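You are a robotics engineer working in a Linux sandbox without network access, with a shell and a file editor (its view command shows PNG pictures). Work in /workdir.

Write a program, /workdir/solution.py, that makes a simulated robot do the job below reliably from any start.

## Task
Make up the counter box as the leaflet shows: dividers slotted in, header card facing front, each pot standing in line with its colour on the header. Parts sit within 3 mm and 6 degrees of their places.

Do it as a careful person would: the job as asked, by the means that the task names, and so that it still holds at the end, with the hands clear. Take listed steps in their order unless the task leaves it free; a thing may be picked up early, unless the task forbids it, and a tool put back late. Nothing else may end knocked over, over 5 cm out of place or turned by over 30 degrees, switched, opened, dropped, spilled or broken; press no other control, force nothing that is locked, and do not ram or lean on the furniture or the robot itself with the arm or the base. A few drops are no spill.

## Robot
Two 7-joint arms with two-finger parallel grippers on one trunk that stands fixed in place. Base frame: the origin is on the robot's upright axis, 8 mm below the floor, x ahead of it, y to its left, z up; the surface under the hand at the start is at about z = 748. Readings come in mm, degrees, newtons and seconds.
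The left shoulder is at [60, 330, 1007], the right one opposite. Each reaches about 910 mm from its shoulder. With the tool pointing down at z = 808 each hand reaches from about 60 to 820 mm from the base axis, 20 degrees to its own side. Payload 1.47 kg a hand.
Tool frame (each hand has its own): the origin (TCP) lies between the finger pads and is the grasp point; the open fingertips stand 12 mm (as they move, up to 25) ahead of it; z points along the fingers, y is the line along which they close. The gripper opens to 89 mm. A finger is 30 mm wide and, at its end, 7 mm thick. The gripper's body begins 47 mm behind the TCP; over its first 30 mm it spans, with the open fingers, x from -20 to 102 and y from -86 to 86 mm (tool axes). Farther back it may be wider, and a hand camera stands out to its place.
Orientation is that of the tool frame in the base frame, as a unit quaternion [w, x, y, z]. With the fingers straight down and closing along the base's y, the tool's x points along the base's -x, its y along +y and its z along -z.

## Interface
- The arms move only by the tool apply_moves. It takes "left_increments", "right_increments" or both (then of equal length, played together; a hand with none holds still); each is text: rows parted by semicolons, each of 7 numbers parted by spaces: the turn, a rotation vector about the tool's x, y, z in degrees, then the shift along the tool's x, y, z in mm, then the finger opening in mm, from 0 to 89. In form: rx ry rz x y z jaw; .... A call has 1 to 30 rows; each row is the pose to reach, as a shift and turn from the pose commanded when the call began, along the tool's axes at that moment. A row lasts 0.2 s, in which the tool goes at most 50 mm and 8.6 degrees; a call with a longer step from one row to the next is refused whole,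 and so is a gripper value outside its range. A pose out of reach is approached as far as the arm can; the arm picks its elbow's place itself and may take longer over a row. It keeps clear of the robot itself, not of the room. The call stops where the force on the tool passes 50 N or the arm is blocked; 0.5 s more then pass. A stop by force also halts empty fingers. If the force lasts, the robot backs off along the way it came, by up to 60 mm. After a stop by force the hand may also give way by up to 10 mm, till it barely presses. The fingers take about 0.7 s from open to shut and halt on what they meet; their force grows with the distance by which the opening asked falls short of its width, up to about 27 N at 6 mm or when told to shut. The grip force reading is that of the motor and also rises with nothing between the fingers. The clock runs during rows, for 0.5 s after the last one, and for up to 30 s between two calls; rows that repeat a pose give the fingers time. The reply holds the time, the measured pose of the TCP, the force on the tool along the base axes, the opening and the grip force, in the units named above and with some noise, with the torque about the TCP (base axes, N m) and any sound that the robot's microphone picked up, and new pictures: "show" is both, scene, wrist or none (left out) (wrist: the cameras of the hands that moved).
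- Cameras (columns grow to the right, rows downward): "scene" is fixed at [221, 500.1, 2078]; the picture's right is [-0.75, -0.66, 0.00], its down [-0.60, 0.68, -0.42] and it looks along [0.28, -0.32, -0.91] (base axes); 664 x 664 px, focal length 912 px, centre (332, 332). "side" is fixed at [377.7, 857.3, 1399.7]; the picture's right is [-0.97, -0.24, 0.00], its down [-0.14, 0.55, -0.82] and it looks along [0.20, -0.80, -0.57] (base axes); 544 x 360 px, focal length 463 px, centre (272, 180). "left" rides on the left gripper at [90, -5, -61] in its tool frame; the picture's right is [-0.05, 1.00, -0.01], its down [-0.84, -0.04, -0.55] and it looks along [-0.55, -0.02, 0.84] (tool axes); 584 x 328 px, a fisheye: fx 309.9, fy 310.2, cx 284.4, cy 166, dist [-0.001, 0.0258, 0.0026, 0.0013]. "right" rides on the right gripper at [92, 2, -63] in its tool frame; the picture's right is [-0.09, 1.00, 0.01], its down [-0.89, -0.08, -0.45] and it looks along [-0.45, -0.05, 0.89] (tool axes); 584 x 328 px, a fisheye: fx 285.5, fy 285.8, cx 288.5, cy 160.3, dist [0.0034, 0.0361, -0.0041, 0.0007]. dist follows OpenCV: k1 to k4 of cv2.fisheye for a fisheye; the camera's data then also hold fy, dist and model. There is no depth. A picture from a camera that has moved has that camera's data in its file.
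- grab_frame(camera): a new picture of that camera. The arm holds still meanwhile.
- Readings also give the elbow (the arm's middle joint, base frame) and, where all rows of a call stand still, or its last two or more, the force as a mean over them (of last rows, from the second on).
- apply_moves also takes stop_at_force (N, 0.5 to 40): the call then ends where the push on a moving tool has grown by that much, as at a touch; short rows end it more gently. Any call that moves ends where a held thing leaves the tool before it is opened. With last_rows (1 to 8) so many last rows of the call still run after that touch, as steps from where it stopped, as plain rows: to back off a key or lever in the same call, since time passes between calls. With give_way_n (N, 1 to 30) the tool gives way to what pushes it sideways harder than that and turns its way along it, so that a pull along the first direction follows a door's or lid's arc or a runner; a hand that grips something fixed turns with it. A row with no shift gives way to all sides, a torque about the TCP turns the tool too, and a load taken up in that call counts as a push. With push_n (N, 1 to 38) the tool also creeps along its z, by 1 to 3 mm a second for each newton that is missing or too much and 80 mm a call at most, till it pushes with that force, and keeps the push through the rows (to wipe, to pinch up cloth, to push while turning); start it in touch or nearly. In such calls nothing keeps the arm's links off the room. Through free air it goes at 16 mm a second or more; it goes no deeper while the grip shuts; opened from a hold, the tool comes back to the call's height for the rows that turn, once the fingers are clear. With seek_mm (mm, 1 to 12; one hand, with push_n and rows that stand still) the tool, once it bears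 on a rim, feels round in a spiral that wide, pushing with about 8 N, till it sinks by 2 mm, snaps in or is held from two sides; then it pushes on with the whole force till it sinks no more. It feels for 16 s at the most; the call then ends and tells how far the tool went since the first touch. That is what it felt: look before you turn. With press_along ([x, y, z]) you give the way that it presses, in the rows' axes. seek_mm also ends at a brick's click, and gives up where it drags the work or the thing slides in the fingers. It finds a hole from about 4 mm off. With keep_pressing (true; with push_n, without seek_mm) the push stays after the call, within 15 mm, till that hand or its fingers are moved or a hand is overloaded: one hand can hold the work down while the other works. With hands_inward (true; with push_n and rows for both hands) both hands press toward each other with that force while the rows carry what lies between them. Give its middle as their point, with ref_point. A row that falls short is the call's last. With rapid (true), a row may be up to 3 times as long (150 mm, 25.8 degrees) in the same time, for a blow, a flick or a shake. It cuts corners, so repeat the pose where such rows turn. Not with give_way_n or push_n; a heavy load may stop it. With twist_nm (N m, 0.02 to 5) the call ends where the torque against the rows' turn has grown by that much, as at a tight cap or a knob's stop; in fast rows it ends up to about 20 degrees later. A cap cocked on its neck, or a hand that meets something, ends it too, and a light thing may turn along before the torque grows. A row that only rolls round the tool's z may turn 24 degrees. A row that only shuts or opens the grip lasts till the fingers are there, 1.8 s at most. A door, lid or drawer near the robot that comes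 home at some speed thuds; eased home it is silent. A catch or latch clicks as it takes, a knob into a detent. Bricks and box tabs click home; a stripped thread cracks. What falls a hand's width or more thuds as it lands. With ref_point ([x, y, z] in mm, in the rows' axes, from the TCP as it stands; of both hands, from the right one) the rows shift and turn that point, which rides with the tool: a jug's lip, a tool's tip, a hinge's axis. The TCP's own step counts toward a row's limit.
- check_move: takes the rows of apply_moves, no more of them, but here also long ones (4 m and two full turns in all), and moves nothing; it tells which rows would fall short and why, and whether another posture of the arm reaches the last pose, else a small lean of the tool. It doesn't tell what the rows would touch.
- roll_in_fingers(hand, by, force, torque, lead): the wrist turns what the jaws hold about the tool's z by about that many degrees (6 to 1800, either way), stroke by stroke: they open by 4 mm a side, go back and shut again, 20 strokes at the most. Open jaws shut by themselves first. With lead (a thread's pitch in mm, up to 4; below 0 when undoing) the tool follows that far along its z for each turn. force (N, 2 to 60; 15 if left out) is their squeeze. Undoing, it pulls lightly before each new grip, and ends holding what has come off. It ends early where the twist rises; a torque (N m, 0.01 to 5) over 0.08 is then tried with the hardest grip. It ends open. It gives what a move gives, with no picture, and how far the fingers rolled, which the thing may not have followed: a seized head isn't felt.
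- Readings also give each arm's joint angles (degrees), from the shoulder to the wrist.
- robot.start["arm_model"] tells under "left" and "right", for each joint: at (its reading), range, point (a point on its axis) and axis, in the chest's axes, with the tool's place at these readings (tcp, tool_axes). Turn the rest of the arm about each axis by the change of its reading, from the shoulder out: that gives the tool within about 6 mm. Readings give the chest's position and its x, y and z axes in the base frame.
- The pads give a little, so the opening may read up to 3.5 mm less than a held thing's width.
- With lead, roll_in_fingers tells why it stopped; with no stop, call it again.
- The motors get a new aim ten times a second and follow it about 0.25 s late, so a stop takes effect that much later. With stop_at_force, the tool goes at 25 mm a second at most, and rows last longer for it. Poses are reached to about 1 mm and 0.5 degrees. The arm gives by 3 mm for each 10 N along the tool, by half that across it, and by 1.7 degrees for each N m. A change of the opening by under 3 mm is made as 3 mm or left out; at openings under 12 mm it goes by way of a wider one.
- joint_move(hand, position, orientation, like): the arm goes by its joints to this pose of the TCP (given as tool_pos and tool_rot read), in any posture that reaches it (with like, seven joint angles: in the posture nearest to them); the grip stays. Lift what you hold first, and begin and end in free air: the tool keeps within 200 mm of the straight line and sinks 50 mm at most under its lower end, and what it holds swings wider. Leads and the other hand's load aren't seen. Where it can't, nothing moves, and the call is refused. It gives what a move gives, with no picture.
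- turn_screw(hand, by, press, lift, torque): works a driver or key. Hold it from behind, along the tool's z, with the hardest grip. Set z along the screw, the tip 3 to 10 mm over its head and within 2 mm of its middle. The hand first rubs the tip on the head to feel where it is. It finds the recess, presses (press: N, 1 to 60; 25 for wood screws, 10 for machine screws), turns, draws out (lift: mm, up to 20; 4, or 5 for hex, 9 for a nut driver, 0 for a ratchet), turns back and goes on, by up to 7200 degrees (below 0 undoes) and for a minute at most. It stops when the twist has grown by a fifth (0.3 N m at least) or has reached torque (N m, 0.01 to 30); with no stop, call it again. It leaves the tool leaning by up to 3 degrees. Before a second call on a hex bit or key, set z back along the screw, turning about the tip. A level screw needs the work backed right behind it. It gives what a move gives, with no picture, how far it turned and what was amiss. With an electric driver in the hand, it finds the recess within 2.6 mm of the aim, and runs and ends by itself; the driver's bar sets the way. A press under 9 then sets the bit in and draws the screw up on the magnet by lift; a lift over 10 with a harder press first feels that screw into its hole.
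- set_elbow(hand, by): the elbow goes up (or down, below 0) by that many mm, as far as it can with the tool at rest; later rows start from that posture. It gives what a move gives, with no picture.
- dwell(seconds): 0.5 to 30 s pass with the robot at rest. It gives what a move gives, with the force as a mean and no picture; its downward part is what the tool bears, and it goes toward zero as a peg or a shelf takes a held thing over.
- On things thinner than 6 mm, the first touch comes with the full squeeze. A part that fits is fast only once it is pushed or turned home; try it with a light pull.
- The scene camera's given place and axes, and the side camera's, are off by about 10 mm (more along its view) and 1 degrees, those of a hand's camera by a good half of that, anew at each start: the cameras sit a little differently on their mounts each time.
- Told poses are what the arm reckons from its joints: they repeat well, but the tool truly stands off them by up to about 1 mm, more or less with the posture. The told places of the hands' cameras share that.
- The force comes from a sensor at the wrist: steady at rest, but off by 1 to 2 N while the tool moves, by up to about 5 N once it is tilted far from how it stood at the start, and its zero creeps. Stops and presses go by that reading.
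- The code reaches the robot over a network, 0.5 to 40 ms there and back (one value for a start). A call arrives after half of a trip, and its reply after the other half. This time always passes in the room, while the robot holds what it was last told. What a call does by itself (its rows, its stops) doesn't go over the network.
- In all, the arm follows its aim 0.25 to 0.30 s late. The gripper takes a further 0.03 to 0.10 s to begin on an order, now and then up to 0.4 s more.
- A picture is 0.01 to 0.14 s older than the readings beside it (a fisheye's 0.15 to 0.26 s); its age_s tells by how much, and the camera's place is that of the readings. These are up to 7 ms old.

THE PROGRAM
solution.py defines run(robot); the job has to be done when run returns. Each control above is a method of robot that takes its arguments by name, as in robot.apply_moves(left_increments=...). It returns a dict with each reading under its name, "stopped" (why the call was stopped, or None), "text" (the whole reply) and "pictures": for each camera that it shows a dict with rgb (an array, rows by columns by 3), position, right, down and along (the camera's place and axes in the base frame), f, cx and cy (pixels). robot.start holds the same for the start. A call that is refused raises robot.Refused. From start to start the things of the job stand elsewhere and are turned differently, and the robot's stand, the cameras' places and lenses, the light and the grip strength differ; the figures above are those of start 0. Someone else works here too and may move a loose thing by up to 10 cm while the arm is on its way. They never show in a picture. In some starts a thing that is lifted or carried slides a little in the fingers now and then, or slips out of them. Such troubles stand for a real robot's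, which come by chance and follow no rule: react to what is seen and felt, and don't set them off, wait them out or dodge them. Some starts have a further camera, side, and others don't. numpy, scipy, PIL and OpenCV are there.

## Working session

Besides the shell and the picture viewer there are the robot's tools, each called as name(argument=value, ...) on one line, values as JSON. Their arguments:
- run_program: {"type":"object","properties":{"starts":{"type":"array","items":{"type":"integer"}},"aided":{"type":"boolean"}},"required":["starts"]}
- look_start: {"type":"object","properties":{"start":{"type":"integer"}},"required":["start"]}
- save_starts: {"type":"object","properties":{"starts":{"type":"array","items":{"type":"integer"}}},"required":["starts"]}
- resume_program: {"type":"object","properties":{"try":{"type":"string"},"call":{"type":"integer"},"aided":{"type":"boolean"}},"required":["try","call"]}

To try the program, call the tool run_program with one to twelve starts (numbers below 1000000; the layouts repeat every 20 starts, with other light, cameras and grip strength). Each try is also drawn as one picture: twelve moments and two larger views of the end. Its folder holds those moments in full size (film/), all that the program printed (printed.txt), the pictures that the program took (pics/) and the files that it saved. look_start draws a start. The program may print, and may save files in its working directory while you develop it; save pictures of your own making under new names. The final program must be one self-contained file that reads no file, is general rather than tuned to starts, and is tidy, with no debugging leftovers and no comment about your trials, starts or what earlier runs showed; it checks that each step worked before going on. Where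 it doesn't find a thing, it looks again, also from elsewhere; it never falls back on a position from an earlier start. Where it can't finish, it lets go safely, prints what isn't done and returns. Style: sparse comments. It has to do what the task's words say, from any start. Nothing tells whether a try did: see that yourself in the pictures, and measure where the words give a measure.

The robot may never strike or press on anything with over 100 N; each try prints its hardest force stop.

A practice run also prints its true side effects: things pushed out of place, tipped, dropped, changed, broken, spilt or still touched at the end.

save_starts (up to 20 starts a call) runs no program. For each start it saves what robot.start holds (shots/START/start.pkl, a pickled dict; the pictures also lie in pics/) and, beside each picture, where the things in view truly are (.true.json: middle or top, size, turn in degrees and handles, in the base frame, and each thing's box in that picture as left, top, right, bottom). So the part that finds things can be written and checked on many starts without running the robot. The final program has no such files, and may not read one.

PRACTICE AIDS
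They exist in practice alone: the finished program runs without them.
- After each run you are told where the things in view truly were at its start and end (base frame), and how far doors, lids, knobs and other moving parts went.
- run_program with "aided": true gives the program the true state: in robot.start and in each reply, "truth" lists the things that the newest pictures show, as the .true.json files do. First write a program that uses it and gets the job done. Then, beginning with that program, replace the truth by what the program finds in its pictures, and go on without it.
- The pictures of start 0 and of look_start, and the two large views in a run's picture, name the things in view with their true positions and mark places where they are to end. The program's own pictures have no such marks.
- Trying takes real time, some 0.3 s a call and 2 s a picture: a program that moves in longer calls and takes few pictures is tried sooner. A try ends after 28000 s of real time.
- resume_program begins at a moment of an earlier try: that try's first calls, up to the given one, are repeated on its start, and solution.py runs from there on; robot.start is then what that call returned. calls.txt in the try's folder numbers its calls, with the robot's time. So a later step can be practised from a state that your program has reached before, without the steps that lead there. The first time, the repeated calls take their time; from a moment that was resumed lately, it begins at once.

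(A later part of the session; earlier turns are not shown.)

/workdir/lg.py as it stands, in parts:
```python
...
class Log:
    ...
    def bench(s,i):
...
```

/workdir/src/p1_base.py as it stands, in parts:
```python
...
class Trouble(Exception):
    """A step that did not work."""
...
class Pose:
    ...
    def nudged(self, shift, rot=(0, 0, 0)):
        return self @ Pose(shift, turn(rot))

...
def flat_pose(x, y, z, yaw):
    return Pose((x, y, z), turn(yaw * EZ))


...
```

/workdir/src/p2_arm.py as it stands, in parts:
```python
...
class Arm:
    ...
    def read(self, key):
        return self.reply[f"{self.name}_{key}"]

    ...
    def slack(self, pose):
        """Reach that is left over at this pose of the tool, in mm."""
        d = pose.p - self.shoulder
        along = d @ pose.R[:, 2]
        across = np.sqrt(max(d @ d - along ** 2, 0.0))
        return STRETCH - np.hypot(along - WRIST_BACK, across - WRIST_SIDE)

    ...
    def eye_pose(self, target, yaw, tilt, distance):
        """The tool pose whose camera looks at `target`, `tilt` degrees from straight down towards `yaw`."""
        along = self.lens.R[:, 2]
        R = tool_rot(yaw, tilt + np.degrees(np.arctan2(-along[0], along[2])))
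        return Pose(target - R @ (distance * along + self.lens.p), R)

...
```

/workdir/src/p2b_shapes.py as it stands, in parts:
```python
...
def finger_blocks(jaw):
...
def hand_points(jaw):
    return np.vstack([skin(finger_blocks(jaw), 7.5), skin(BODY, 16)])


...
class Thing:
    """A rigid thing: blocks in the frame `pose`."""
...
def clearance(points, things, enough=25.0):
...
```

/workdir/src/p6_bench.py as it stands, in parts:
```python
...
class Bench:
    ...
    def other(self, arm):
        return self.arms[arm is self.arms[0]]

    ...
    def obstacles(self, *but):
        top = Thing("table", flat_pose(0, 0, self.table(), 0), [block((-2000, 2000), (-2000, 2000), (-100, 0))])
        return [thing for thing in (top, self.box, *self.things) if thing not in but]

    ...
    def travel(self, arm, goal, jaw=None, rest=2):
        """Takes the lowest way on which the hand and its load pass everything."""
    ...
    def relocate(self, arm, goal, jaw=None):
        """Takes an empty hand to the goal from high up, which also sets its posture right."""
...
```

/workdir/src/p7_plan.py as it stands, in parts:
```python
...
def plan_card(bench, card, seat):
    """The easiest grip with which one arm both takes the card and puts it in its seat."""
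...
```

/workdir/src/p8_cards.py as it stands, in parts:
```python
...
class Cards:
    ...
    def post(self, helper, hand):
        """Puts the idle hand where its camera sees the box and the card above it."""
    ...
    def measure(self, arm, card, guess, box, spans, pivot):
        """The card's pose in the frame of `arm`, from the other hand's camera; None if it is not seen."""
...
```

```bash
cd /workdir; cat src/p6_bench.py src/p7_plan.py
```

```text
# ---------------------------------------------------------------- the bench

TABLE_GUESS = 745.0
WORK_AREA = ((380, 980), (-700, 600))


class Bench:
    """Both arms, what is known to stand on the table, and moves through free air."""

    def __init__(self, robot):
        self.robot = robot
        self.arms = [Arm(robot, name) for name in ("left", "right")]
        self.things = []
        self.box = Thing("box", flat_pose(600, 0, TABLE_GUESS + RIM, 0), BOX)

    def other(self, arm):
        return self.arms[arm is self.arms[0]]

    def table(self, arm=None):
        return (arm.box if arm else self.box.pose).p[2] - RIM

    @property
    def area(self):
        x, y, _ = self.box.pose.p
        return (x - 280, x + 380), (y - 500, y + 500)

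    def obstacles(self, *but):
        top = Thing("table", flat_pose(0, 0, self.table(), 0), [block((-2000, 2000), (-2000, 2000), (-100, 0))])
        return [thing for thing in (top, self.box, *self.things) if thing not in but]

    def look(self, arm):
        return View(self.robot.grab_frame(camera=arm.name)["pictures"][arm.name], arm)

    def route(self, arm, goal, rise):
        """Up, across and down; the wrist never turns through its far stop."""
        level = max(arm.aim.p[2], goal.p[2]) + rise
        if rise < 0:
            stops = [arm.aim, goal]
        else:
            stops = [pose.shifted((level - pose.p[2]) * EZ) for pose in (arm.aim, goal)]
        yaws = [tool_yaw(pose.R) for pose in stops]
        if abs(yaws[1] - yaws[0]) > 120:
            stops.insert(1, Pose((stops[0].p + stops[1].p) / 2, tool_rot(np.mean(yaws), 15)))
        path, here = [], arm.aim
        for stop in (*stops, goal):
            far, turned = here.gap(stop)
            count = int(np.ceil(max(far / 20, turned / 7.5) - 1e-6))
            path += [here.towards(stop, k / count) for k in range(1, count + 1)]
            here = stop
        margin = min(10.0, arm.slack(goal), arm.slack(arm.aim))
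        return [arm.within_reach(pose, margin) for pose in path] or [goal]

    def travel(self, arm, goal, jaw=None, rest=2):
        """Takes the lowest way on which the hand and its load pass everything."""
        points = hand_points(round(arm.gap if jaw is None else max(jaw, arm.gap)))
        if arm.load:
            points = np.vstack([points, arm.hold(skin(arm.load.blocks, 10))])
        things = [*self.obstacles(arm.load), self.other(arm).hand]
        needed = min(20.0, *(clearance(pose(points), things) for pose in (arm.aim, goal))) - 1
        ways = []
        for rise in (-1, 0, 25, 50, 80, 120):
            path = self.route(arm, goal, rise)
            ways.append((min(clearance(pose(points), things) for pose in path), path))
            if ways[-1][0] >= needed:
                break
        print('      tight way',arm.name,needed,[round(w[0],1) for w in ways]) if ways[-1][0]<needed else None  #DEV
        stopped = arm.glide(max(ways, key=lambda way: way[0])[1], jaw, rest)
        if stopped:
            raise Trouble(f"the {arm.name} arm was stopped on its way: {stopped}")

    def relocate(self, arm, goal, jaw=None):
        """Takes an empty hand to the goal from high up, which also sets its posture right."""
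        def raised(pose):
            return arm.within_reach(pose.shifted(max(0.0, self.table() + 200 - pose.p[2]) * EZ))

        if arm.aim.gap(raised(arm.aim))[0] > 5:
            self.travel(arm, raised(arm.aim), rest=0)
        arm.swing(raised(goal))
        self.travel(arm, goal, jaw)
        arm.aside = False

    def reach_out(self, arm, goal, jaw):
        if arm.aside or arm.awkward:
            self.relocate(arm, goal, jaw)
        else:
            self.travel(arm, goal, jaw)

    def park(self, arm):
        if arm.aside != "parked":
            self.relocate(arm, Pose((400, arm.side * 620, self.table() + 240), tool_rot(arm.side * 30, 0)))
            arm.aside = "parked"

    def view_from(self, arm, target, yaw, tilt, distance):
        """Looks at the target, more slantwise and more from the shoulder's side if the reach asks for it."""
        for _ in range(12):
            pose = arm.eye_pose(target, yaw, tilt, distance)
            if arm.slack(pose) > 25:
                break
            yaw, tilt = yaw + 0.15 * wrap(arm.bearing(target) - yaw), min(tilt + 4, 45)
        self.relocate(arm, arm.within_reach(pose), OPEN)
        return self.look(arm)

    def box_in(self, view):
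        """The box's pose as this picture has it, or as the arm knew it."""
        known = view.arm.box
        lock = lock_box(view, known, others=[*self.things, self.other(view.arm).hand])
        print('      lock',view.arm.name,lock and (len(lock.points),(known.inv()@lock.box).p,rotvec((known.inv()@lock.box).R)))  #DEV
        if lock is None or np.any(np.array(known.gap(lock.box)) > (4, 1.5)):
            return known
        x = least_squares(lambda x: np.r_[lock.misfit(known.nudged(x[:3], x[3:]), view.camera), x[:3], x[3:] / 0.2],
                          np.zeros(6)).x
        return known.nudged(x[:3], x[3:])

    def find_box(self):
        by_name = {arm.name: arm for arm in self.arms}
        views = [View(picture, by_name.get(name)) for name, picture in self.robot.start["pictures"].items()]
        for arm in self.arms:
            arm.centre_wrist()
        for arm in (*self.arms, None):
            pose, score = top_search(views, BOX_LAYERS, np.arange(-40, 41, 2), TABLE_GUESS + RIM, WORK_AREA)
            if score > 0.35:
                self.box.pose = pose
                return
            if arm:
                self.park(self.other(arm))
                views.append(self.view_from(arm, np.array([600, arm.side * 150, TABLE_GUESS]), 0, 10, 420))
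        raise Trouble("the box was not found")

    def calibrate(self, arm):
        """Finds the box exactly, and with it how the arm's camera sits; gives the pictures."""
        self.park(self.other(arm))
        views, locks, guess = [], [], self.box.pose
        for attempt, (turned, tilt, distance) in enumerate(
                ((0, 5, 280), (-55, 10, 230), (0, -18, 210), (55, 10, 230), (0, 25, 240), (-25, 0, 250), (25, 0, 250))):
            if attempt > 4 and len(locks) > 3:
                break
            views.append(self.view_from(arm, guess.p, 0.6 * arm.bearing(guess.p) + turned, tilt, distance))
            if not locks:
                guess, _ = top_search(views[-1:], BOX_LAYERS, guess.yaw + np.arange(-10, 11), guess.p[2],
                                      around(guess.p, 60))
            lock = lock_box(views[-1], guess, (14, 7, 3, 2, 1.5))
            if lock and len(lock.points) > 60:
                locks.append(lock)
                guess = flat_pose(*lock.box.p, lock.box.yaw)
        if len(locks) < 3:
            raise Trouble(f"the {arm.name} camera did not make out the box")
        arm.box, arm.mount = calibrate(locks)
        print('calibrated',arm.name,len(locks),arm.box.p,round(arm.box.yaw,2),arm.mount)  #DEV
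        self.box.pose = arm.box
        return views

    def overview(self, arm, shift=0.0):
        """Pictures of the arm's side of the table."""
        self.park(self.other(arm))
        views = []
        for x, y, tilt in ((170, 130, 20), (100, 330, 10), (-90, 240, 0)):
            target = self.box.pose((x + shift / 2, arm.side * (y + shift), -20))
            views.append(self.view_from(arm, target, 0.4 * arm.bearing(target), tilt, 350))
        return views


# ---------------------------------------------------------------- grips

POT_JAW, POT_LOOSE = 50, 44
HOVER = 50.0


def tipped(point, angle):
    """A turn about the x axis through `point`."""
    return Pose(point) @ Pose(R=turn(angle * EX)) @ Pose(-np.asarray(point, float))


def room_cost(room):
    return np.inf if room < 2 else max(0.0, 10 - room) / 4


@dataclass
class CardGrip:
    """How to take a card. One that stands far off is hooked by its top and tipped forward with its rack."""
    arm: Arm
    kind: Kind
    tool: Pose
    flip: Pose
    tip: float = 0.0
    hook: float = 0.0

    @property
    def jaw(self):
        return 28 if self.hook else 20

    def poses(self, card):
        """Ready, round the card, gripping it, and with the card drawn out."""
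        towards = np.sign(card.inv()(self.arm.shoulder)[1])
        round_it = card @ tipped(self.kind.height * EZ, -towards * self.hook)
        round_it = round_it.nudged(towards * self.hook / 5 * EY)
        held = card @ tipped((0, towards * self.kind.rack[1], -RACK_FLOOR), -towards * self.tip)
        return [pose @ self.tool for pose in (round_it.nudged(45 * EZ), round_it, held, held.nudged(24 * EZ))]


def card_tool(kind, offset, side, lean):
    R = tool_rot(side, lean)
    depth = (18 if kind is SHORT else 21) - 15 * np.sin(np.radians(lean))
    return Pose((offset, 0, kind.height - depth) - tip_depth(3) * R[:, 2], R)


def plan_card(bench, card, seat):
    """The easiest grip with which one arm both takes the card and puts it in its seat."""
    kind, options = card.kind, []
    offsets = (-23, -20) if kind is SHORT else range(-100, 101, 20)
    flips = [Pose()] if kind is HEADER else [Pose(), flat_pose(0, 0, 0, 180)]
    for arm, side, offset, lean, flip in itertools.product(bench.arms, (0, 180), offsets, range(0, 41, 5), flips):
        tool = card_tool(kind, offset * (-1 if side else 1), side, lean)
        seated = arm.box @ seat @ flip @ tool
        cost = (arm.strain(seated, seated.shifted((DEPTH + HOVER) * EZ))
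                + abs(offset - 10 * (kind is not SHORT)) / 45 + abs(lean - 15) / 15)
        for tip in (0,) if kind is SHORT else (0, 12, 18, 24):
            for hook in range(tip, 49, 6) if tip else (0,):
                grip = CardGrip(arm, kind, tool, flip, tip, hook)
                strain = arm.strain(*grip.poses(card.pose)[1:]) if cost < np.inf else cost
                if strain < np.inf:
                    options.append((cost + strain + 2 * bool(tip) + tip / 20 + hook / 20, grip))
                    if arm.slack(grip.poses(card.pose)[1]) > 25:
                        break
    best = (np.inf, None)
    for cost, grip in sorted(options, key=lambda option: option[0]):
        if cost >= best[0]:
            break
        ready, round_it, held, _ = grip.poses(card.pose)
        seated = bench.box.pose @ seat @ grip.flip @ grip.tool
        cost += max(room_cost(clearance(pose(hand_points(jaw)), bench.obstacles(card)))
                    for pose, jaw in ((ready, grip.jaw), (round_it, grip.jaw), (held, grip.jaw), (seated, 14)))
        best = min(best, (cost, grip), key=lambda option: option[0])
    if best[1] is None:
        raise Trouble(f"no hand can get at the {kind.name}")
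    g=best[1]; print('   plan',kind.name,g.arm.name,round(best[0],1),'off',g.tool(tip_depth(3)*EZ)[0].round(),'lean',np.degrees(np.arcsin(g.tool.R[0,2])).round(),'tip',g.tip,g.hook,[round(g.arm.slack(p)) for p in g.poses(card.pose)])  #DEV
    return best[1]


def pot_tool(lean):
    """The fingers stay on the lid, above the walls of a cell."""
    R = tool_rot(0, lean)
    depth = 14 - 15 * np.sin(np.radians(lean))
    return Pose((POT_HEIGHT - depth) * EZ - tip_depth(2 * POT_RADIUS) * R[:, 2], R)


def best_turn(bench, arm, pot, place, tool, jaw):
    """Cost and pose of the best way round to have the hand on a pot that stands at `place`."""
    poses = [flat_pose(*place, bench.box.pose.yaw + yaw) for yaw in range(-135, 136, 15)]
    options = [(arm.strain(pose @ tool, (pose @ tool).shifted(65 * EZ)) + abs(pose.yaw) / 200, pose) for pose in poses]
    best = (np.inf, None)
    for cost, pose in sorted(options, key=lambda option: option[0]):
        if cost >= best[0]:
            break
        cost += room_cost(clearance((pose @ tool)(hand_points(jaw)), bench.obstacles(pot, bench.box), 10))
        cost += room_cost(clearance((pose @ tool)(hand_points(jaw)), [bench.box], 10) + 5)
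        best = min(best, (cost, pose), key=lambda option: option[0])
    return best


def plan_pot(bench, arm, pot, place):
    """Cost, grip and the pot's frame for taking it and setting it down at `place` with this arm."""
    best = (np.inf, None, None)
    for lean in (10, 5, 15, 20, 25, 30):
        cost, tool = abs(lean - 9) / 12, pot_tool(lean)
        if cost < best[0]:
            taking, pose = best_turn(bench, arm, pot, pot.pose.p, tool, POT_JAW)
            if cost + taking < best[0]:
                cost += taking + best_turn(bench, arm, pot, place, tool, POT_LOOSE)[0]
                best = min(best, (cost, tool, pose), key=lambda option: option[0])
    return best
```

```bash
cd /workdir; cat src/p8_cards.py src/p9_pots.py src/pz_main.py; cat devrun.py exp.py lg.py solution.py
```

```text
# ---------------------------------------------------------------- dividers and header

class Cards:
    """The cards of one kind: finds them in their rack and slots them into the box."""

    def __init__(self, bench, kind):
        self.bench, self.kind = bench, kind
        self.rack = Thing("rack", None, [rack_block(kind)])
        self.waiting = {slot: Thing(kind.name, None, [kind.block], kind) for slot in kind.slots}
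        self.fresh = False

    @property
    def parts(self):
        return [self.rack, *self.waiting.values()]

    def others(self):
        return [thing for thing in (self.bench.box, *self.bench.things) if thing not in self.parts]

    def stand(self, pose):
        if self.rack.pose is None:
            self.bench.things += self.parts
        self.rack.pose = pose
        for slot, card in self.waiting.items():
            card.pose = pose.nudged(slot * EY)

    def find(self, views):
        """Searches the whole table, or round the place where the rack last stood."""
        last = self.rack.pose
        if last:
            yaws, area = last.yaw + np.arange(-45, 46, 3), around(last.p, 130)
        else:
            yaws, area = np.arange(30, 151, 3) if self.kind is HEADER else np.arange(0, 180, 3), self.bench.area
        pose = find_rack(views, self.kind, list(self.waiting), yaws, self.bench.table(), area, self.others())
        if pose:
            self.stand(pose)
        return pose is not None

    def sight(self, arm):
        """A fresh look at the rack from some way off, and from elsewhere if need be."""
        target, views = self.rack.pose(self.kind.height / 2 * EZ), []
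        for turned, distance in ((0, 300), (-30, 360), (30, 360)):
            views.append(self.bench.view_from(arm, target, 0.4 * arm.bearing(target) + turned, 28, distance))
            if self.find(views):
                return
        raise Trouble(f"the {self.kind.name} was not found in its rack")

    def next_card(self):
        return min(self.waiting.items(), key=lambda item: np.linalg.norm(item[1].pose.p - self.bench.box.pose.p))

    def take(self, seat):
        bench, (slot, card) = self.bench, self.next_card()
        arm = plan_card(bench, card, seat).arm
        if not self.fresh:
            bench.park(bench.other(arm))
            self.sight(arm)
        self.fresh = False
        grip = plan_card(bench, card, seat)
        arm = grip.arm
        if not bench.other(arm).aside:
            bench.park(bench.other(arm))
        bench.reach_out(arm, grip.poses(card.pose)[0], grip.jaw)
        view = bench.look(arm)
        edges, blocks = rack_model(self.kind, self.waiting)
        level = self.rack.pose.shifted((bench.table(arm) + RACK_FLOOR - self.rack.pose.p[2]) * EZ)
        pose, sharpness = edge_search([view], level, edges, blocks, (7, 6, 0, 0, 0, 3), self.others())
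        print('      hover',round(sharpness,2),(level.inv()@pose).p,round((level.inv()@pose).yaw,1))  #DEV
        if sharpness < 0.3:
            raise Trouble(f"the {self.kind.name} is not where it was")
        self.stand(pose)
        ready, round_it, held, drawn = grip.poses(card.pose)
        arm.move(ready.towards(round_it, 0.4))
        if arm.feel(round_it, 6, 5) > 3:
            arm.move(ready)
            raise Trouble(f"the fingers met something at the {self.kind.name}")
        if grip.tip:
            arm.move(held, step=5, angle=2.5, rest=1)
        arm.set_jaw(0)
        say(arm,'   shut')  #DEV
        if not 1 < arm.gap < 5:
            arm.set_jaw(grip.jaw)
            arm.move(drawn)
            raise Trouble(f"the fingers missed the {self.kind.name}")
        arm.load, arm.hold = self.waiting.pop(slot), grip.tool.inv()
        arm.move(drawn, step=5)
        say(arm,'   drawn')  #DEV
        self.fresh = True
        return grip

    def post(self, helper, hand):
        """Puts the idle hand where its camera sees the box and the card above it."""
        bench, target = self.bench, self.bench.box.pose(45 * EZ)
        for distance, tilt, yaw in itertools.product((290, 330, 380), (68, 60), (125, 115, 135)):
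            pose = helper.eye_pose(target, bench.box.pose.yaw + helper.side * yaw, -tilt, distance)
            points = pose(hand_points(OPEN))
            if helper.slack(pose) > 15 and clearance(points, bench.obstacles()) > 20 and clearance(points, [hand], 70) > 60:
                if helper.aim.gap(pose)[0] > 3:
                    bench.relocate(helper, pose, OPEN)
                helper.aside = "watching"
                return
        raise Trouble("the idle hand has no place to watch from")

    def measure(self, arm, card, guess, box, spans, pivot):
        """The card's pose in the frame of `arm`, from the other hand's camera; None if it is not seen."""
        view = self.bench.look(self.bench.other(arm))
        across = self.bench.box_in(view) @ box.inv()
        others = [Thing(thing.name, across @ thing.pose, thing.blocks)
                  for thing in (self.bench.box, arm.hand, *self.bench.things) if thing is not card]
        edges = card_edges(self.kind, 4)
        for scale in (1, 2.5):
            pose, sharpness = edge_search([view], across @ guess, edges, card.blocks, scale * np.array(spans), others, pivot)
            d=guess.inv()@across.inv()@pose; print('      measure',round(sharpness,2),d.p,rotvec(d.R))  #DEV
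            if sharpness > 0.25:
                return across.inv() @ pose
        return None

    def slot_in(self, arm, seat):
        bench, card, box = self.bench, arm.load, arm.box
        for along, across in ((0, 0), (0, 0), (0, 1.2), (0, -1.2), (1.5, 0), (-1.5, 0), (0, 2.4), (0, -2.4)):
            def tool(height):
                return (box @ seat).nudged((along, across, height)) @ arm.hold.inv()

            bench.travel(arm, tool(DEPTH + HOVER))
            self.post(bench.other(arm), arm.hand)
            card.pose = arm.pose @ arm.hold
            box = bench.box_in(bench.look(arm))
            pinch = arm.hold.inv()(tip_depth(3) * EZ)
            pose = self.measure(arm, card, card.pose, box, (10, 0, 8, 0, 6, 0), pinch)
            if pose and np.any(np.array(pose.gap(card.pose)) > 2.5):
                arm.hold = arm.pose.inv() @ pose
            arm.move(tool(DEPTH + 5), step=12, angle=3)
            arm.settle(tool(DEPTH + 5))
            short = (arm.feel(tool(DEPTH - 8), 5, 2) or arm.feel(tool(5), 9, 5) or arm.feel(tool(-4), 9, 2))
            height = (box.inv() @ arm.pose @ arm.hold).p[2] + DEPTH
            say(arm,f'   inserted {short:.1f} {height:.1f}')  #DEV
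            if height < 4:
                break
            arm.move(tool(DEPTH + HOVER), step=10)
        else:
            raise Trouble(f"the {self.kind.name} would not go into its slot")
        arm.set_jaw(14)
        card.pose, arm.load = box @ seat, None
        arm.move(arm.within_reach(arm.aim.shifted(60 * EZ)), step=15, rest=2)
        self.measure(arm, card, card.pose, box, (0, 0, 6, 0, 3, 0), (0, 0, 0))

    def fit(self, seat):
        grip = self.take(seat)
        self.slot_in(grip.arm, seat @ grip.flip)


# ---------------------------------------------------------------- pots

class Pots:
    """Finds the pots and stands each in a cell of its colour."""

    def __init__(self, bench):
        self.bench = bench
        self.loose, self.placed = [], {}
        self.order = None

    def missing(self, colour):
        return 2 - sum(pot.kind == colour for pot in (*self.loose, *self.placed.values()))

    def find(self, views):
        bench = self.bench
        for colour in HUES:
            if self.missing(colour):
                for pose in find_pots(views, colour, bench.table(), bench.area, bench.things):
                    if self.missing(colour) and clearance(pose([10 * EZ, 35 * EZ]), bench.obstacles()) > 8:
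                        self.loose.append(Thing(f"{colour} pot", pose, POT, colour))
                        bench.things.append(self.loose[-1])

    def cell(self, key):
        column, row = key
        return np.array([row * ROW, (2 - column) * PITCH, -DEPTH])

    def free_cell(self, pot):
        return next(key for key in ((self.order.index(pot.kind), row) for row in (1, -1)) if key not in self.placed)

    def choose(self):
        """The pot that is easiest to deal with, and the arm for it."""
        bench, options = self.bench, []
        for arm, pot in itertools.product(bench.arms, self.loose):
            cost, tool, pose = plan_pot(bench, arm, pot, bench.box.pose(self.cell(self.free_cell(pot))))
            options.append((cost + 1.5 * bool(arm.aside), arm, pot, tool, pose))
        cost, *choice = min(options, key=lambda option: option[0])
        if cost == np.inf:
            raise Trouble("no hand can get at the pots that are left")
        print('  pot',choice[0].name,choice[1].name,round(cost,1),round(choice[2].inv().R[0,2],2),round(choice[3].yaw))  #DEV
        return choice

    def take(self, arm, pot, tool, pose):
        bench = self.bench
        pose = pose.shifted((bench.table(arm) - pose.p[2]) * EZ)
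        bench.reach_out(arm, (pose @ tool).shifted(35 * EZ), POT_JAW)
        seen = fit_pot(bench.look(arm), pose, pot.kind, (12, 12, 0, 0, 0))
        print('      hover',seen and seen.p-pose.p)  #DEV
        if seen is None:
            raise Trouble(f"the {pot.name} is not where it was")
        pot.pose = Pose(seen.p, pose.R)
        self.grasp(arm, pot, tool)

    def grasp(self, arm, pot, tool):
        above = (pot.pose @ tool).shifted(20 * EZ)
        arm.move(above, step=15)
        if arm.feel(pot.pose @ tool, 6, 5) > 3:
            arm.move(above)
            raise Trouble(f"the fingers met something at the {pot.name}")
        arm.set_jaw(0)
        if not 33 < arm.gap < 41:
            arm.set_jaw(POT_JAW)
            arm.move(above)
            raise Trouble(f"the fingers missed the {pot.name}")
        arm.load, arm.hold = pot, tool.inv()

    def put(self, arm, key):
        bench, pot = self.bench, arm.load
        _, cell = best_turn(bench, arm, pot, arm.box(self.cell(key)), arm.hold.inv(), POT_LOOSE)
        if cell is None:
            raise Trouble(f"the hand cannot get at the cell for the {pot.name}")
        bench.travel(arm, cell.shifted((POT_HEIGHT + 10) * EZ) @ arm.hold.inv())
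        view = bench.look(arm)
        pot.pose = arm.pose @ arm.hold
        seen = fit_pot(view, pot.pose, pot.kind, (8, 1, 6, 0, 12))
        if seen: d=pot.pose.inv()@seen; print('      in hand',d.p,rotvec(d.R))  #DEV
        else: print('      in hand: not seen')  #DEV
        cell = Pose(bench.box_in(view)(self.cell(key)), cell.R)
        self.lower(arm, cell, DEPTH + 4)
        self.loose.remove(pot)
        self.placed[key] = pot
        view = bench.look(arm)
        box = bench.box_in(view)
        seen = fit_pot(view, Pose(box(self.cell(key)), cell.R), pot.kind, (7, 7, 0, 0, 0))
        print('      placed',seen and box.inv()(seen.p)-self.cell(key))  #DEV

    def lower(self, arm, place, start):
        def tool(height):
            return place.shifted(height * EZ) @ arm.hold.inv()

        arm.move(tool(start), step=10)
        arm.settle(tool(start))
        short = arm.feel(tool(4), 5, 5) or arm.feel(tool(-4), 4, 1.5)
        say(arm,f'   lowered {(arm.pose@arm.hold).p[2]-place.p[2]:.1f}')  #DEV
        arm.set_jaw(POT_LOOSE)
        arm.load.pose, arm.load = place, None
        arm.move(arm.within_reach(arm.aim.shifted(45 * EZ)), step=15, rest=2)

    def fill(self):
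        while self.loose:
            arm, pot, tool, pose = self.choose()
            self.bench.park(self.bench.other(arm))
            self.take(arm, pot, tool, pose)
            self.put(arm, self.free_cell(pot))


# ---------------------------------------------------------------- the job

class Job:
    def __init__(self, robot):
        self.bench = Bench(robot)
        self.header, self.short, self.long = (Cards(self.bench, kind) for kind in (HEADER, SHORT, LONG))
        self.pots = Pots(self.bench)

    def survey(self):
        bench, views = self.bench, []
        bench.find_box()
        for arm in bench.arms:
            views += bench.calibrate(arm) + bench.overview(arm)
        for shift in (90, -90, None):
            found = [cards.rack.pose or cards.find(views) for cards in (self.header, self.short, self.long)]
            self.pots.find(views)
            if all(found) and len(self.pots.loose) == 10:
                self.pots.order = read_header(views, self.header.rack.pose, self.header.others())
                return
            if shift:
                views += [view for arm in bench.arms for view in bench.overview(arm, shift)]
        raise Trouble("not all parts were found")

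    def run(self):
        self.survey()
        self.long.fit(flat_pose(0, 0, -DEPTH, 90))
        for y in LONG.notches[::-1]:
            self.short.fit(flat_pose(0, y, -DEPTH, 0))
        self.pots.fill()
        self.header.fit(flat_pose(CHANNEL, 0, -DEPTH, 90))
        for arm in self.bench.arms:
            self.bench.park(arm)


def run(robot):
    Job(robot).run()
import sys,traceback,contextlib,zlib
sys.path.insert(0,'/workdir')
import exp
from exp import *
def say(a,tag=''):
    r=a.reply; print(tag,a.name[0],'t',r['clock'],'F',a.read('wrist_force'),'gap',a.gap,'slack %.0f'%a.slack(a.pose),[int(j) for j in a.read('joint angles')],(r['stopped'] or '')[:70])
exp.say=say
class Spy:
    """counts calls, reports stops and sounds"""
    def __init__(s,robot): s._r=robot; s.n=0; s.start=robot.start; s.Refused=robot.Refused; s.truth=None
    def __getattr__(s,k):
        f=getattr(s._r,k)
        def g(**kw):
            s.n+=1; r=f(**kw); s.truth=r.get('truth') or s.truth
            st=r.get('stopped') or ''
            odd={k:v for k,v in r.items() if not k.startswith(('left_','right_','chest','stopped')) and k not in('taken','text','clock','truth','pictures','arm_model') and 'allow a turn' not in k}
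            if (st and 'as much as was asked' not in st) or odd: print('   ## call',s.n,k,r.get('clock'),st[:160],str(odd)[:240])
            return r
        return g
def look(self,arm):
    r=self.robot.grab_frame(camera=arm.name); p=dict(r['pictures'][arm.name]); fr=sys._getframe(1)
    tag=fr.f_code.co_name; tag=fr.f_back.f_code.co_name if tag=='view_from' else tag
    q=dict(p); q['rgb']=cv2.imencode('.png',p['rgb'])[1]
    q.update(tag=tag,cam=arm.name,call=self.robot.n,truth=r.get('truth'),arms={a.name:(a.pose.p,a.pose.R,a.gap) for a in self.arms},mount=arm.mount.copy(),box=arm.box and (arm.box.p,arm.box.R),
      things=[(t.name,t.pose.p,t.pose.R) for t in self.things],hold={a.name:(a.hold.p,a.hold.R) for a in self.arms if a.load},joints=arm.read('joint angles'))
    print('   pic',len(LOG),tag,arm.name[0],'call',self.robot.n,[int(j) for j in q['joints']]); LOG.append(q)
    return View(p,arm)
Bench.look=look
def dev(robot,main):
    with open('out.txt','w',buffering=1) as f:
      with contextlib.redirect_stdout(f):
        try: main(Spy(robot)); end='END ok'
        except BaseException as e: traceback.print_exc(file=f); end='END '+repr(e)[:200]
        print(end)
    print(end)
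    LOG.append(dict(tag='meta',cam='',start=dict(robot.start))); save()
import sys,pickle,glob
sys.path.insert(0,'/workdir')
for f in sorted(glob.glob('/workdir/src/p*.py')):
    exec(compile(open(f).read(),f,'exec'),globals())
np.set_printoptions(precision=2,suppress=True,linewidth=200)
LOG=[]
def say(a,tag=''):
    r=a.reply; p=a.pose
    extra={k:v for k,v in r.items() if not k.startswith(('left_','right_','chest')) and k not in('text','clock','stopped','truth','pictures','arm_model') and 'allow a turn' not in k and not k.startswith('stopped')}
    print(tag,a.name[0],r['clock'],p.p,'err',p.p-a.aim.p,'F',a.read('wrist_force'),'T',a.read('torque'),'gap',a.gap,a.read('finger_force'),'slack %.0f'%a.slack(p),[int(j) for j in a.read('joint angles')],(r['stopped'] or '')[:90],extra or '')
def snap(robot,cam,tag='',arms=()):
    r=robot.grab_frame(camera=cam); p=dict(r['pictures'][cam]); p.update(tag=tag,cam=cam,truth=r.get('truth'),arms={a.name:(a.pose.p,a.pose.R,a.gap) for a in arms}); LOG.append(p); return p
def truth(robot,name,cam='side'):
    t=snap(robot,cam,name)['truth']
    print('   TRUTH',name,[([int(c) for c in x['centre']],x['yaw'],x['tilt'],x['foot_top_z']) for x in t if name in x['name']])
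def save(): pickle.dump(LOG,open('log.pkl','wb'))
from st import *
import time,types
class FR:
    def __init__(s,d): s.start=d
def load_log(run):
    L=pickle.load(open(f'/workdir/runs/{run}/log.pkl','rb')); meta=L[-1]; rb=FR(meta['start'])
    arms={h:Arm(rb,h) for h in('left','right')}
    V=[]
    for p in L[:-1]:
        if p['cam'] in arms:
            a=arms[p['cam']]; pp,R,g=p['arms'][a.name]; q=Rotation.from_matrix(R).as_quat()
            a.reply={f'{a.name}_tool_pos':pp,f'{a.name}_tool_rot':[q[3],*q[:3]],f'{a.name}_finger_gap':g}
            v=View(p,a)
        else: v=View(p)
        v.tag=p['tag']; v.cam=p['cam']; v.log=p; V.append(v)
    return V,arms,meta
def draw(v,pts,scale=2,col=(255,0,255),im=None,uv=False):
    if im is None: im=cv2.resize(v.rgb[...,::-1].astype(np.uint8),None,fx=scale,fy=scale,interpolation=cv2.INTER_CUBIC)
    for u in (pts if uv else v.project(pts)):
        if np.abs(u).max()<2000: cv2.circle(im,tuple(np.rint(((u+.5)*scale-.5)*16).astype(int)),14,col,-1,cv2.LINE_AA,4)
    return im
def sheet(ims,n=2,name='tmp/a.png'):
    h=max(i.shape[0] for i in ims); w=max(i.shape[1] for i in ims)
    ims=[np.pad(i,((0,h-i.shape[0]),(0,w-i.shape[1]),(0,0))) for i in ims]; ims+=[ims[0]*0]*(-len(ims)%n)
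    cv2.imwrite('/workdir/'+name,np.vstack([np.hstack(ims[i:i+n]) for i in range(0,len(ims),n)]))

KINDS={k.name:k for k in(LONG,SHORT,HEADER)}
class Log:
    def __init__(s,run):
        s.L=pickle.load(open(glob.glob(f'/workdir/runs/{run}*/log.pkl')[0],'rb')); s.start=s.L[-1]['start']
    def __len__(s): return len(s.L)-1
    def bench(s,i):
        p=dict(s.L[i]); p['rgb']=cv2.imdecode(p['rgb'],1); b=Bench(FR(s.start))
        for a in b.arms:
            pp,R,g=p['arms'][a.name]; q=Rotation.from_matrix(R).as_quat()
            a.reply={f'{a.name}_tool_pos':pp,f'{a.name}_tool_rot':[q[3],*q[:3]],f'{a.name}_finger_gap':g}
            if a.name in p['hold']: a.hold=Pose(*p['hold'][a.name])
            later=[q for q in s.L[i:-1] if q['cam']==a.name and q['box']] or [q for q in s.L[:-1] if q['cam']==a.name and q['box']]
            if later: a.mount=later[0]['mount']; a.box=b.box.pose=Pose(*later[0]['box'])
            if a.name==p['cam']: arm=a
        for n,pp,R in p['things']:
            if n in KINDS: b.things.append(Thing(n,Pose(pp,R),[KINDS[n].block],KINDS[n]))
            elif 'pot' in n: b.things.append(Thing(n,Pose(pp,R),POT,n.split()[0]))
        v=View(p,arm); v.tag=p['tag']; v.truth=p['truth']
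        return b,v
    def view(s,i): return s.bench(i)[1]
    def img(s,i,scale=1.5):
        v=s.view(i); im=draw(v,np.zeros((0,3)),scale); cv2.putText(im,f'{i} {v.tag} {v.arm.name}',(3,14),0,.5,(0,255,255)); return im
if __name__=='__main__':
    L=Log(sys.argv[1]); ids=[int(i) for i in sys.argv[2:]]; sheet([L.img(i,1.4 if len(ids)<7 else 1) for i in ids],2 if len(ids)<7 else 3)
import sys
sys.path.insert(0,'/workdir')
import devrun
def run(robot): devrun.dev(robot,devrun.exp.run)
```

```bash
cd /workdir; python lg.py 010 18 19 20 22; ls runs/010_start0; cat runs/010_start0/printed.txt | tail -5
```

```text
calls.txt
film
film.png
log.pkl
out.txt
pics
printed.txt
solution.py
END Trouble('the idle hand has no place to watch from')
```

View /workdir/tmp/a.png

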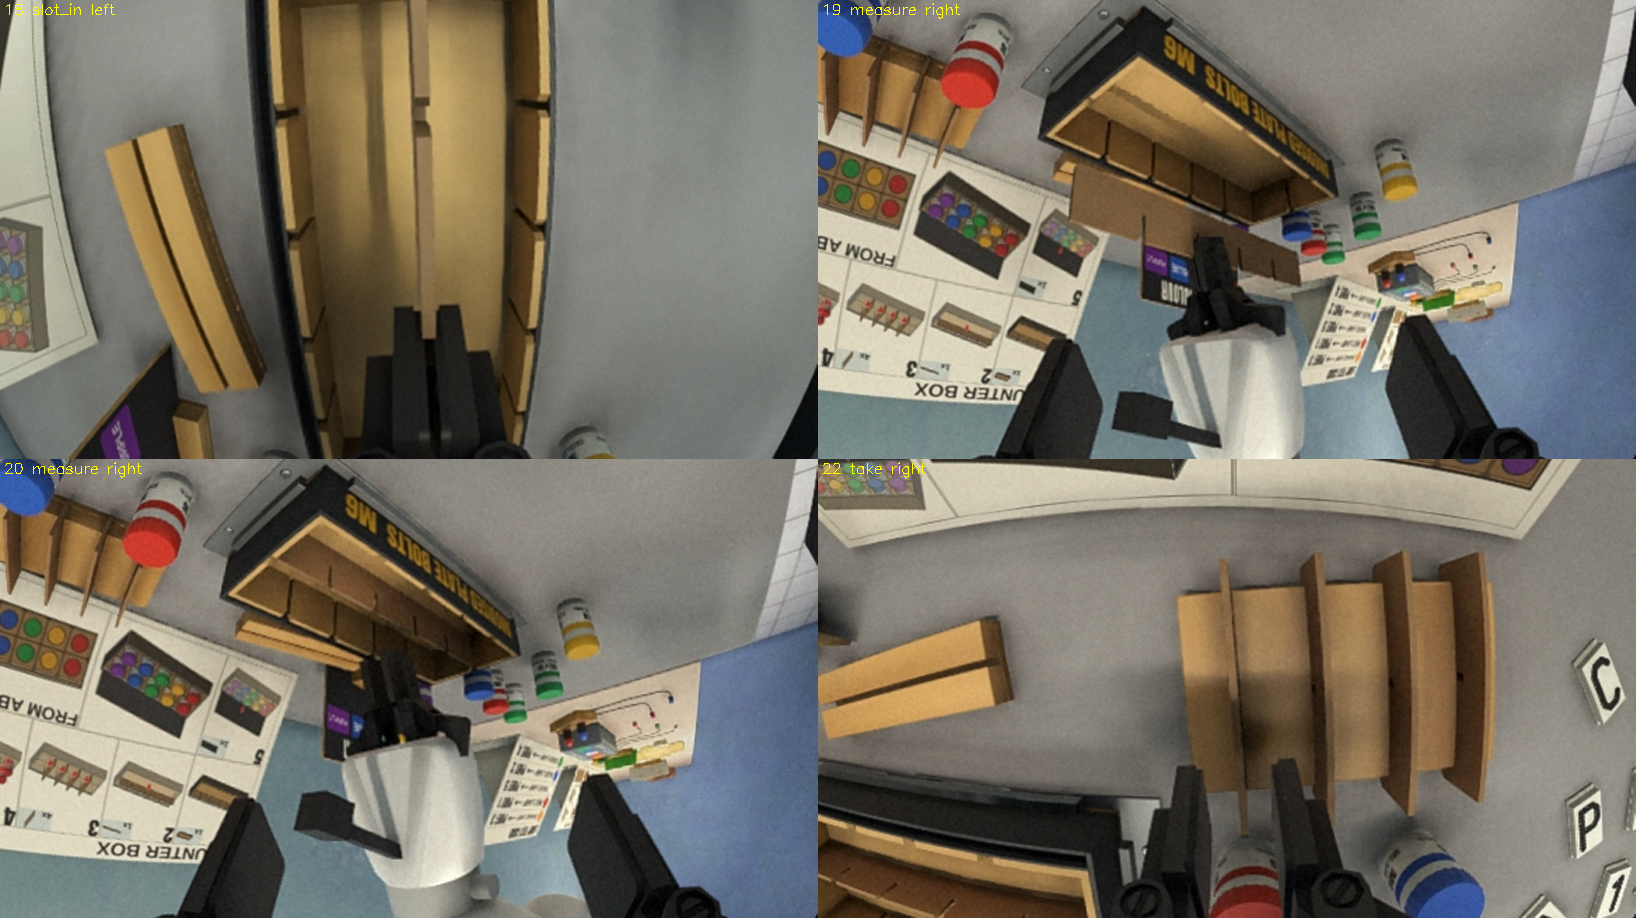

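View /workdir/start0/pics/000_scene.png

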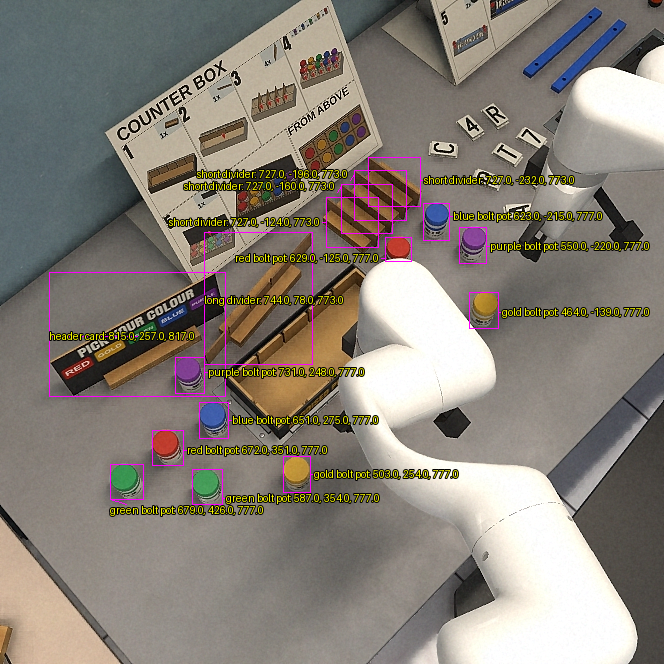

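```bash
cd /workdir; cat > t11.py <<'E'
from lg import *
L=Log('010'); b,v=L.bench(22)
print([(t.name,t.pose.p.round()) for t in b.things]); print(b.box.pose.p)
arm=b.arms[1]; helper=b.arms[0]
seat=flat_pose(0,79.5,-DEPTH,0)
card=[t for t in b.things if t.name=='short divider'][0]
g=plan_card(b,card,seat)
tool=(b.box.pose@seat@g.flip).nudged((0,0,DEPTH+HOVER))@g.tool
hand=Thing('hand',tool,BODY+finger_blocks(3))
target=b.box.pose(45*EZ)
for distance, tilt, yaw in itertools.product((290, 330, 380), (68, 60), (125, 115, 135,100,150)):
    pose = helper.eye_pose(target, b.box.pose.yaw + helper.side * yaw, -tilt, distance)
    points = pose(hand_points(OPEN))
    print(distance,tilt,yaw,pose.p.round(),round(helper.slack(pose)),round(clearance(points,b.obstacles())),round(clearance(points,[hand],170)))
E
python t11.py; cat t8.py; cat st.py
```

```text
[('header card', array([814., 258., 755.])), ('short divider', array([ 726., -124.,  755.])), ('short divider', array([ 726., -160.,  755.])), ('short divider', array([ 726., -196.,  755.])), ('short divider', array([ 726., -232.,  755.])), ('long divider', array([612.,  85., 755.])), ('red pot', array([ 629., -124.,  749.])), ('red pot', array([672., 349., 749.])), ('gold pot', array([ 464., -139.,  749.])), ('gold pot', array([503., 253., 749.])), ('green pot', array([679., 426., 749.])), ('green pot', array([587., 354., 749.])), ('blue pot', array([651., 273., 749.])), ('blue pot', array([ 622., -215.,  749.])), ('purple pot', array([730., 247., 749.])), ('purple pot', array([ 549., -220.,  749.]))]
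[611.52  84.23 797.11]
   plan short divider right 1.7 off 23.0 lean -20.0 tip 0 0 [132, 134, 134, 133]
290 68 125 [540. 229. 952.] 291 25 -11
290 68 115 [566. 239. 952.] 244 25 -8
290 68 135 [516. 214. 952.] 332 25 -22
290 68 100 [608. 245. 952.] 167 25 -4
290 68 150 [486. 185. 952.] 376 25 -19
290 60 125 [549. 214. 974.] 254 25 -29
290 60 115 [572. 223. 974.] 216 25 -21
290 60 135 [527. 201. 974.] 287 25 -43
290 60 100 [610. 229. 974.] 153 25 -20
290 60 150 [500. 176. 974.] 320 25 -44
330 68 125 [522. 261. 967.] 299 25 12
330 68 115 [554. 274. 967.] 245 25 14
330 68 135 [492. 243. 967.] 348 25 0
330 68 100 [605. 282. 967.] 159 25 33
330 68 150 [455. 207. 967.] 399 25 0
330 60 125 [532. 244. 994.] 260 25 -11
330 60 115 [561. 256. 994.] 216 25 -5
330 60 135 [505. 228. 994.] 298 25 -24
330 60 100 [607. 263. 994.] 145 25 14
330 60 150 [471. 196. 994.] 338 25 -28
380 68 125 [499. 301. 986.] 304 25 53
380 68 115 [538. 318. 986.] 242 25 57
380 68 135 [463. 279. 986.] 360 25 38
380 68 100 [601. 329. 986.] 146 25 79
380 68 150 [418. 233. 986.] 423 25 38
380 60 125 [ 510.  282. 1019.] 262 25 18
380 60 115 [ 546.  297. 1019.] 212 25 32
380 60 135 [ 478.  262. 1019.] 306 25 7
380 60 100 [ 604.  306. 1019.] 132 25 57
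380 60 150 [ 436.  221. 1019.] 353 25 -2
from lg import *
B=pickle.load(open('tmp/boxes.pkl','rb'))
for s in range(20):
    d,T=load(s); b=Bench(FR(d)); box=b.box.pose=flat_pose(*B[s]); table=b.table()
    for a in b.arms: a.box=box
    for t in T:
        c=t['centre']; n=t['name']
        if 'pot' in n: b.things.append(Thing(n,flat_pose(c[0],c[1],table,0),POT,n.split()[0]))
        else:
            k=[k for k in(LONG,SHORT,HEADER) if k.name==n][0]
            b.things.append(Thing(n,flat_pose(c[0],c[1],table+6,t['yaw']+180*(k is HEADER)),[k.block],k))
    print(s,len(b.things)); t0=time.time()
    def do(card,seat):
        try: g=plan_card(b,card,seat)
        except Trouble as e: print('   !!!',e)
        card.pose=box@seat
    do([t for t in b.things if t.kind is LONG][0],flat_pose(0,0,-DEPTH,90))
    so=sys.stdout; sys.stdout=open('tmp/o.txt','w')
    for c,y in zip([t for t in b.things if t.kind is SHORT],LONG.notches[::-1]): do(c,flat_pose(0,y,-DEPTH,0))
    sys.stdout.close(); sys.stdout=so; print(open('tmp/o.txt').read().split('\n')[0], open('tmp/o.txt').read().count('!!!'))
    t1=time.time(); o=''; used={c:0 for c in HUES}
    for p in sorted([t for t in b.things if t.blocks is POT],key=lambda t:t.pose.p[0]):
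        k=list(HUES).index(p.kind); place=box(((1-2*used[p.kind])*ROW,(2-k)*PITCH,-DEPTH)); used[p.kind]+=1
        r=[plan_pot(b,a,p,place)[0] for a in b.arms]; o+=f' {p.kind[:2]} {r[0]:.1f}/{r[1]:.1f}'; p.pose=Pose(place)
    print('  ',o); t2=time.time()
    do([t for t in b.things if t.kind is HEADER][0],flat_pose(CHANNEL,0,-DEPTH,90))
print(t1-t0,t2-t1,time.time()-t2)
from exp import *
import json
def load(s):
    d=pickle.load(open(f'/workdir/shots/{s}/start.pkl','rb')); T={}
    for f in glob.glob(f'/workdir/shots/{s}/pics/*.true.json'):
        for t in json.load(open(f))['things']: T[(t['name'],tuple(t['centre']))]=t
    return d,list(T.values())
if __name__=='__main__':
    S={}
    for s in range(20):
        d,T=load(s)
        for cam,p in d['pictures'].items():
            v=View(p)
            def add(k,X):
                uv=v.project(np.array([X],float))
                if v.inside(uv)[0]:
                    S.setdefault(k,[]).append([v.sample(i,uv,cv2.INTER_NEAREST)[0] for i in (v.hue,v.sat,v.value)])
            for t in T:
                c=np.array(t['centre'])
                if cam in('left','right'):
                  if 'pot' in t['name']: add(t['name'],c+[0,0,29])
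                  if 'long' in t['name']:
                    e=turn(t['yaw']*EZ)
                    add('long',c+e@[110,0,5]); add('rack',c+e@[0,12,-7]); add('floor',c+[-120,0,-19]); add('table',c+[-280,0,-25])
                  if 'head' in t['name']:
                    e=turn(t['yaw']*EZ); add('black',c+e@[0,0,-25])
                    for k in range(5): add(f'patch{k}',c+e@[53*(k-2),0,20])
    for k,v in S.items():
        v=np.array(v); v[:,0]=(v[:,0]+30)%360-30
        print(k,len(v),*[np.percentile(v[:,i],[5,20,50,80,95]).round(2) for i in range(3)])
```

```bash
cd /workdir; python - <<'E'
import re
p='src/p8_cards.py'; s=open(p).read()
a=s.index('    def post('); b=s.index('    def measure(')
s=s[:a]+'''    def post(self, helper, hand):
        """Puts the idle hand where its camera sees the box and the card above it."""
        bench, target = self.bench, self.bench.box.pose(45 * EZ)
        liked = 110 if self.kind is SHORT else 135
        options = []
        for distance, tilt, yaw in itertools.product((290, 340, 390, 440), (68, 60), range(95, 146, 10)):
            pose = helper.eye_pose(target, bench.box.pose.yaw + helper.side * yaw, -tilt, distance)
            there = helper.aim.gap(pose)[0] < 3
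            options.append((distance / 50 + abs(yaw - liked) / 15 - tilt / 10 - 2.5 * there, there, pose))
        for _, there, pose in sorted(options, key=lambda option: option[0]):
            points = pose(hand_points(OPEN))
            if helper.slack(pose) > 15 and clearance(points, bench.obstacles()) > 20 and clearance(points, [hand], 70) > 55:
                if not there:
                    bench.relocate(helper, pose, OPEN)
                helper.aside = "watching"
                return
        raise Trouble("the idle hand has no place to watch from")

'''+s[b:]
s=s.replace('''            bench.travel(arm, tool(DEPTH + HOVER))
            self.post(bench.other(arm), arm.hand)
''','''            self.post(bench.other(arm), Thing("hand", tool(DEPTH + HOVER), arm.hand.blocks), arm.hand)
            bench.travel(arm, tool(DEPTH + HOVER))
''')
s=s.replace("def post(self, helper, hand):","def post(self, helper, *hands):").replace("clearance(points, [hand], 70)","clearance(points, hands, 70)")
open(p,'w').write(s)
E
```

```text
(no output)
```

run_program(starts=[0], aided=true)

```text
start 0: the program ran to its end; ended at 554 s after 407 calls; force stops 0; side effects: none; picture: runs/011_start0/film.png
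truly, at the start (base frame, mm): long divider middle [744.0, 78.0, 773.0], turned 95.0 degrees; short divider middle [727.0, -124.0, 773.0], turned -180.0 degrees; short divider middle [727.0, -160.0, 773.0], turned -180.0 degrees; short divider middle [727.0, -196.0, 773.0], turned -180.0 degrees; short divider middle [727.0, -232.0, 773.0], turned 180.0 degrees; header card middle [815.0, 257.0, 817.0], turned -106.0 degrees; red bolt pot middle [672.0, 351.0, 777.0], turned -114.0 degrees; red bolt pot middle [629.0, -125.0, 777.0], turned -72.0 degrees; gold bolt pot middle [464.0, -139.0, 777.0], turned -39.0 degrees; gold bolt pot middle [503.0, 254.0, 777.0], turned 1.0 degrees; green bolt pot middle [587.0, 354.0, 777.0], turned 60.0 degrees; green bolt pot middle [679.0, 426.0, 777.0], turned 136.0 degrees; blue bolt pot middle [623.0, -215.0, 777.0], turned 116.0 degrees; blue bolt pot middle [651.0, 275.0, 777.0], turned 168.0 degrees; purple bolt pot middle [731.0, 248.0, 777.0], turned -164.0 degrees; purple bolt pot middle [550.0, -220.0, 777.0], turned -108.0 degrees
truly, at the end (base frame, mm): long divider middle [613.0, 85.0, 774.0], turned 86.0 degrees; short divider middle [619.0, 164.0, 774.0], turned 176.0 degrees; short divider middle [615.0, 111.0, 774.0], turned 176.0 degrees; short divider middle [611.0, 58.0, 774.0], turned 176.0 degrees; short divider middle [607.0, 5.0, 774.0], turned 176.0 degrees; header card middle [673.0, 80.0, 818.0], turned -94.0 degrees; red bolt pot middle [647.0, 189.0, 784.0], turned -174.0 degrees; red bolt pot middle [593.0, 193.0, 784.0], turned -116.0 degrees; gold bolt pot middle [642.0, 136.0, 784.0], turned -24.0 degrees; gold bolt pot middle [589.0, 140.0, 784.0], turned -29.0 degrees; green bolt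 pot middle [585.0, 87.0, 784.0], turned -15.0 degrees; green bolt pot middle [639.0, 81.0, 784.0], turned 76.0 degrees; blue bolt pot middle [635.0, 30.0, 784.0], turned 116.0 degrees; blue bolt pot middle [582.0, 33.0, 784.0], turned 168.0 degrees; purple bolt pot middle [578.0, -19.0, 784.0], turned -163.0 degrees; purple bolt pot middle [629.0, -24.0, 784.0], turned -49.0 degrees
END ok
```

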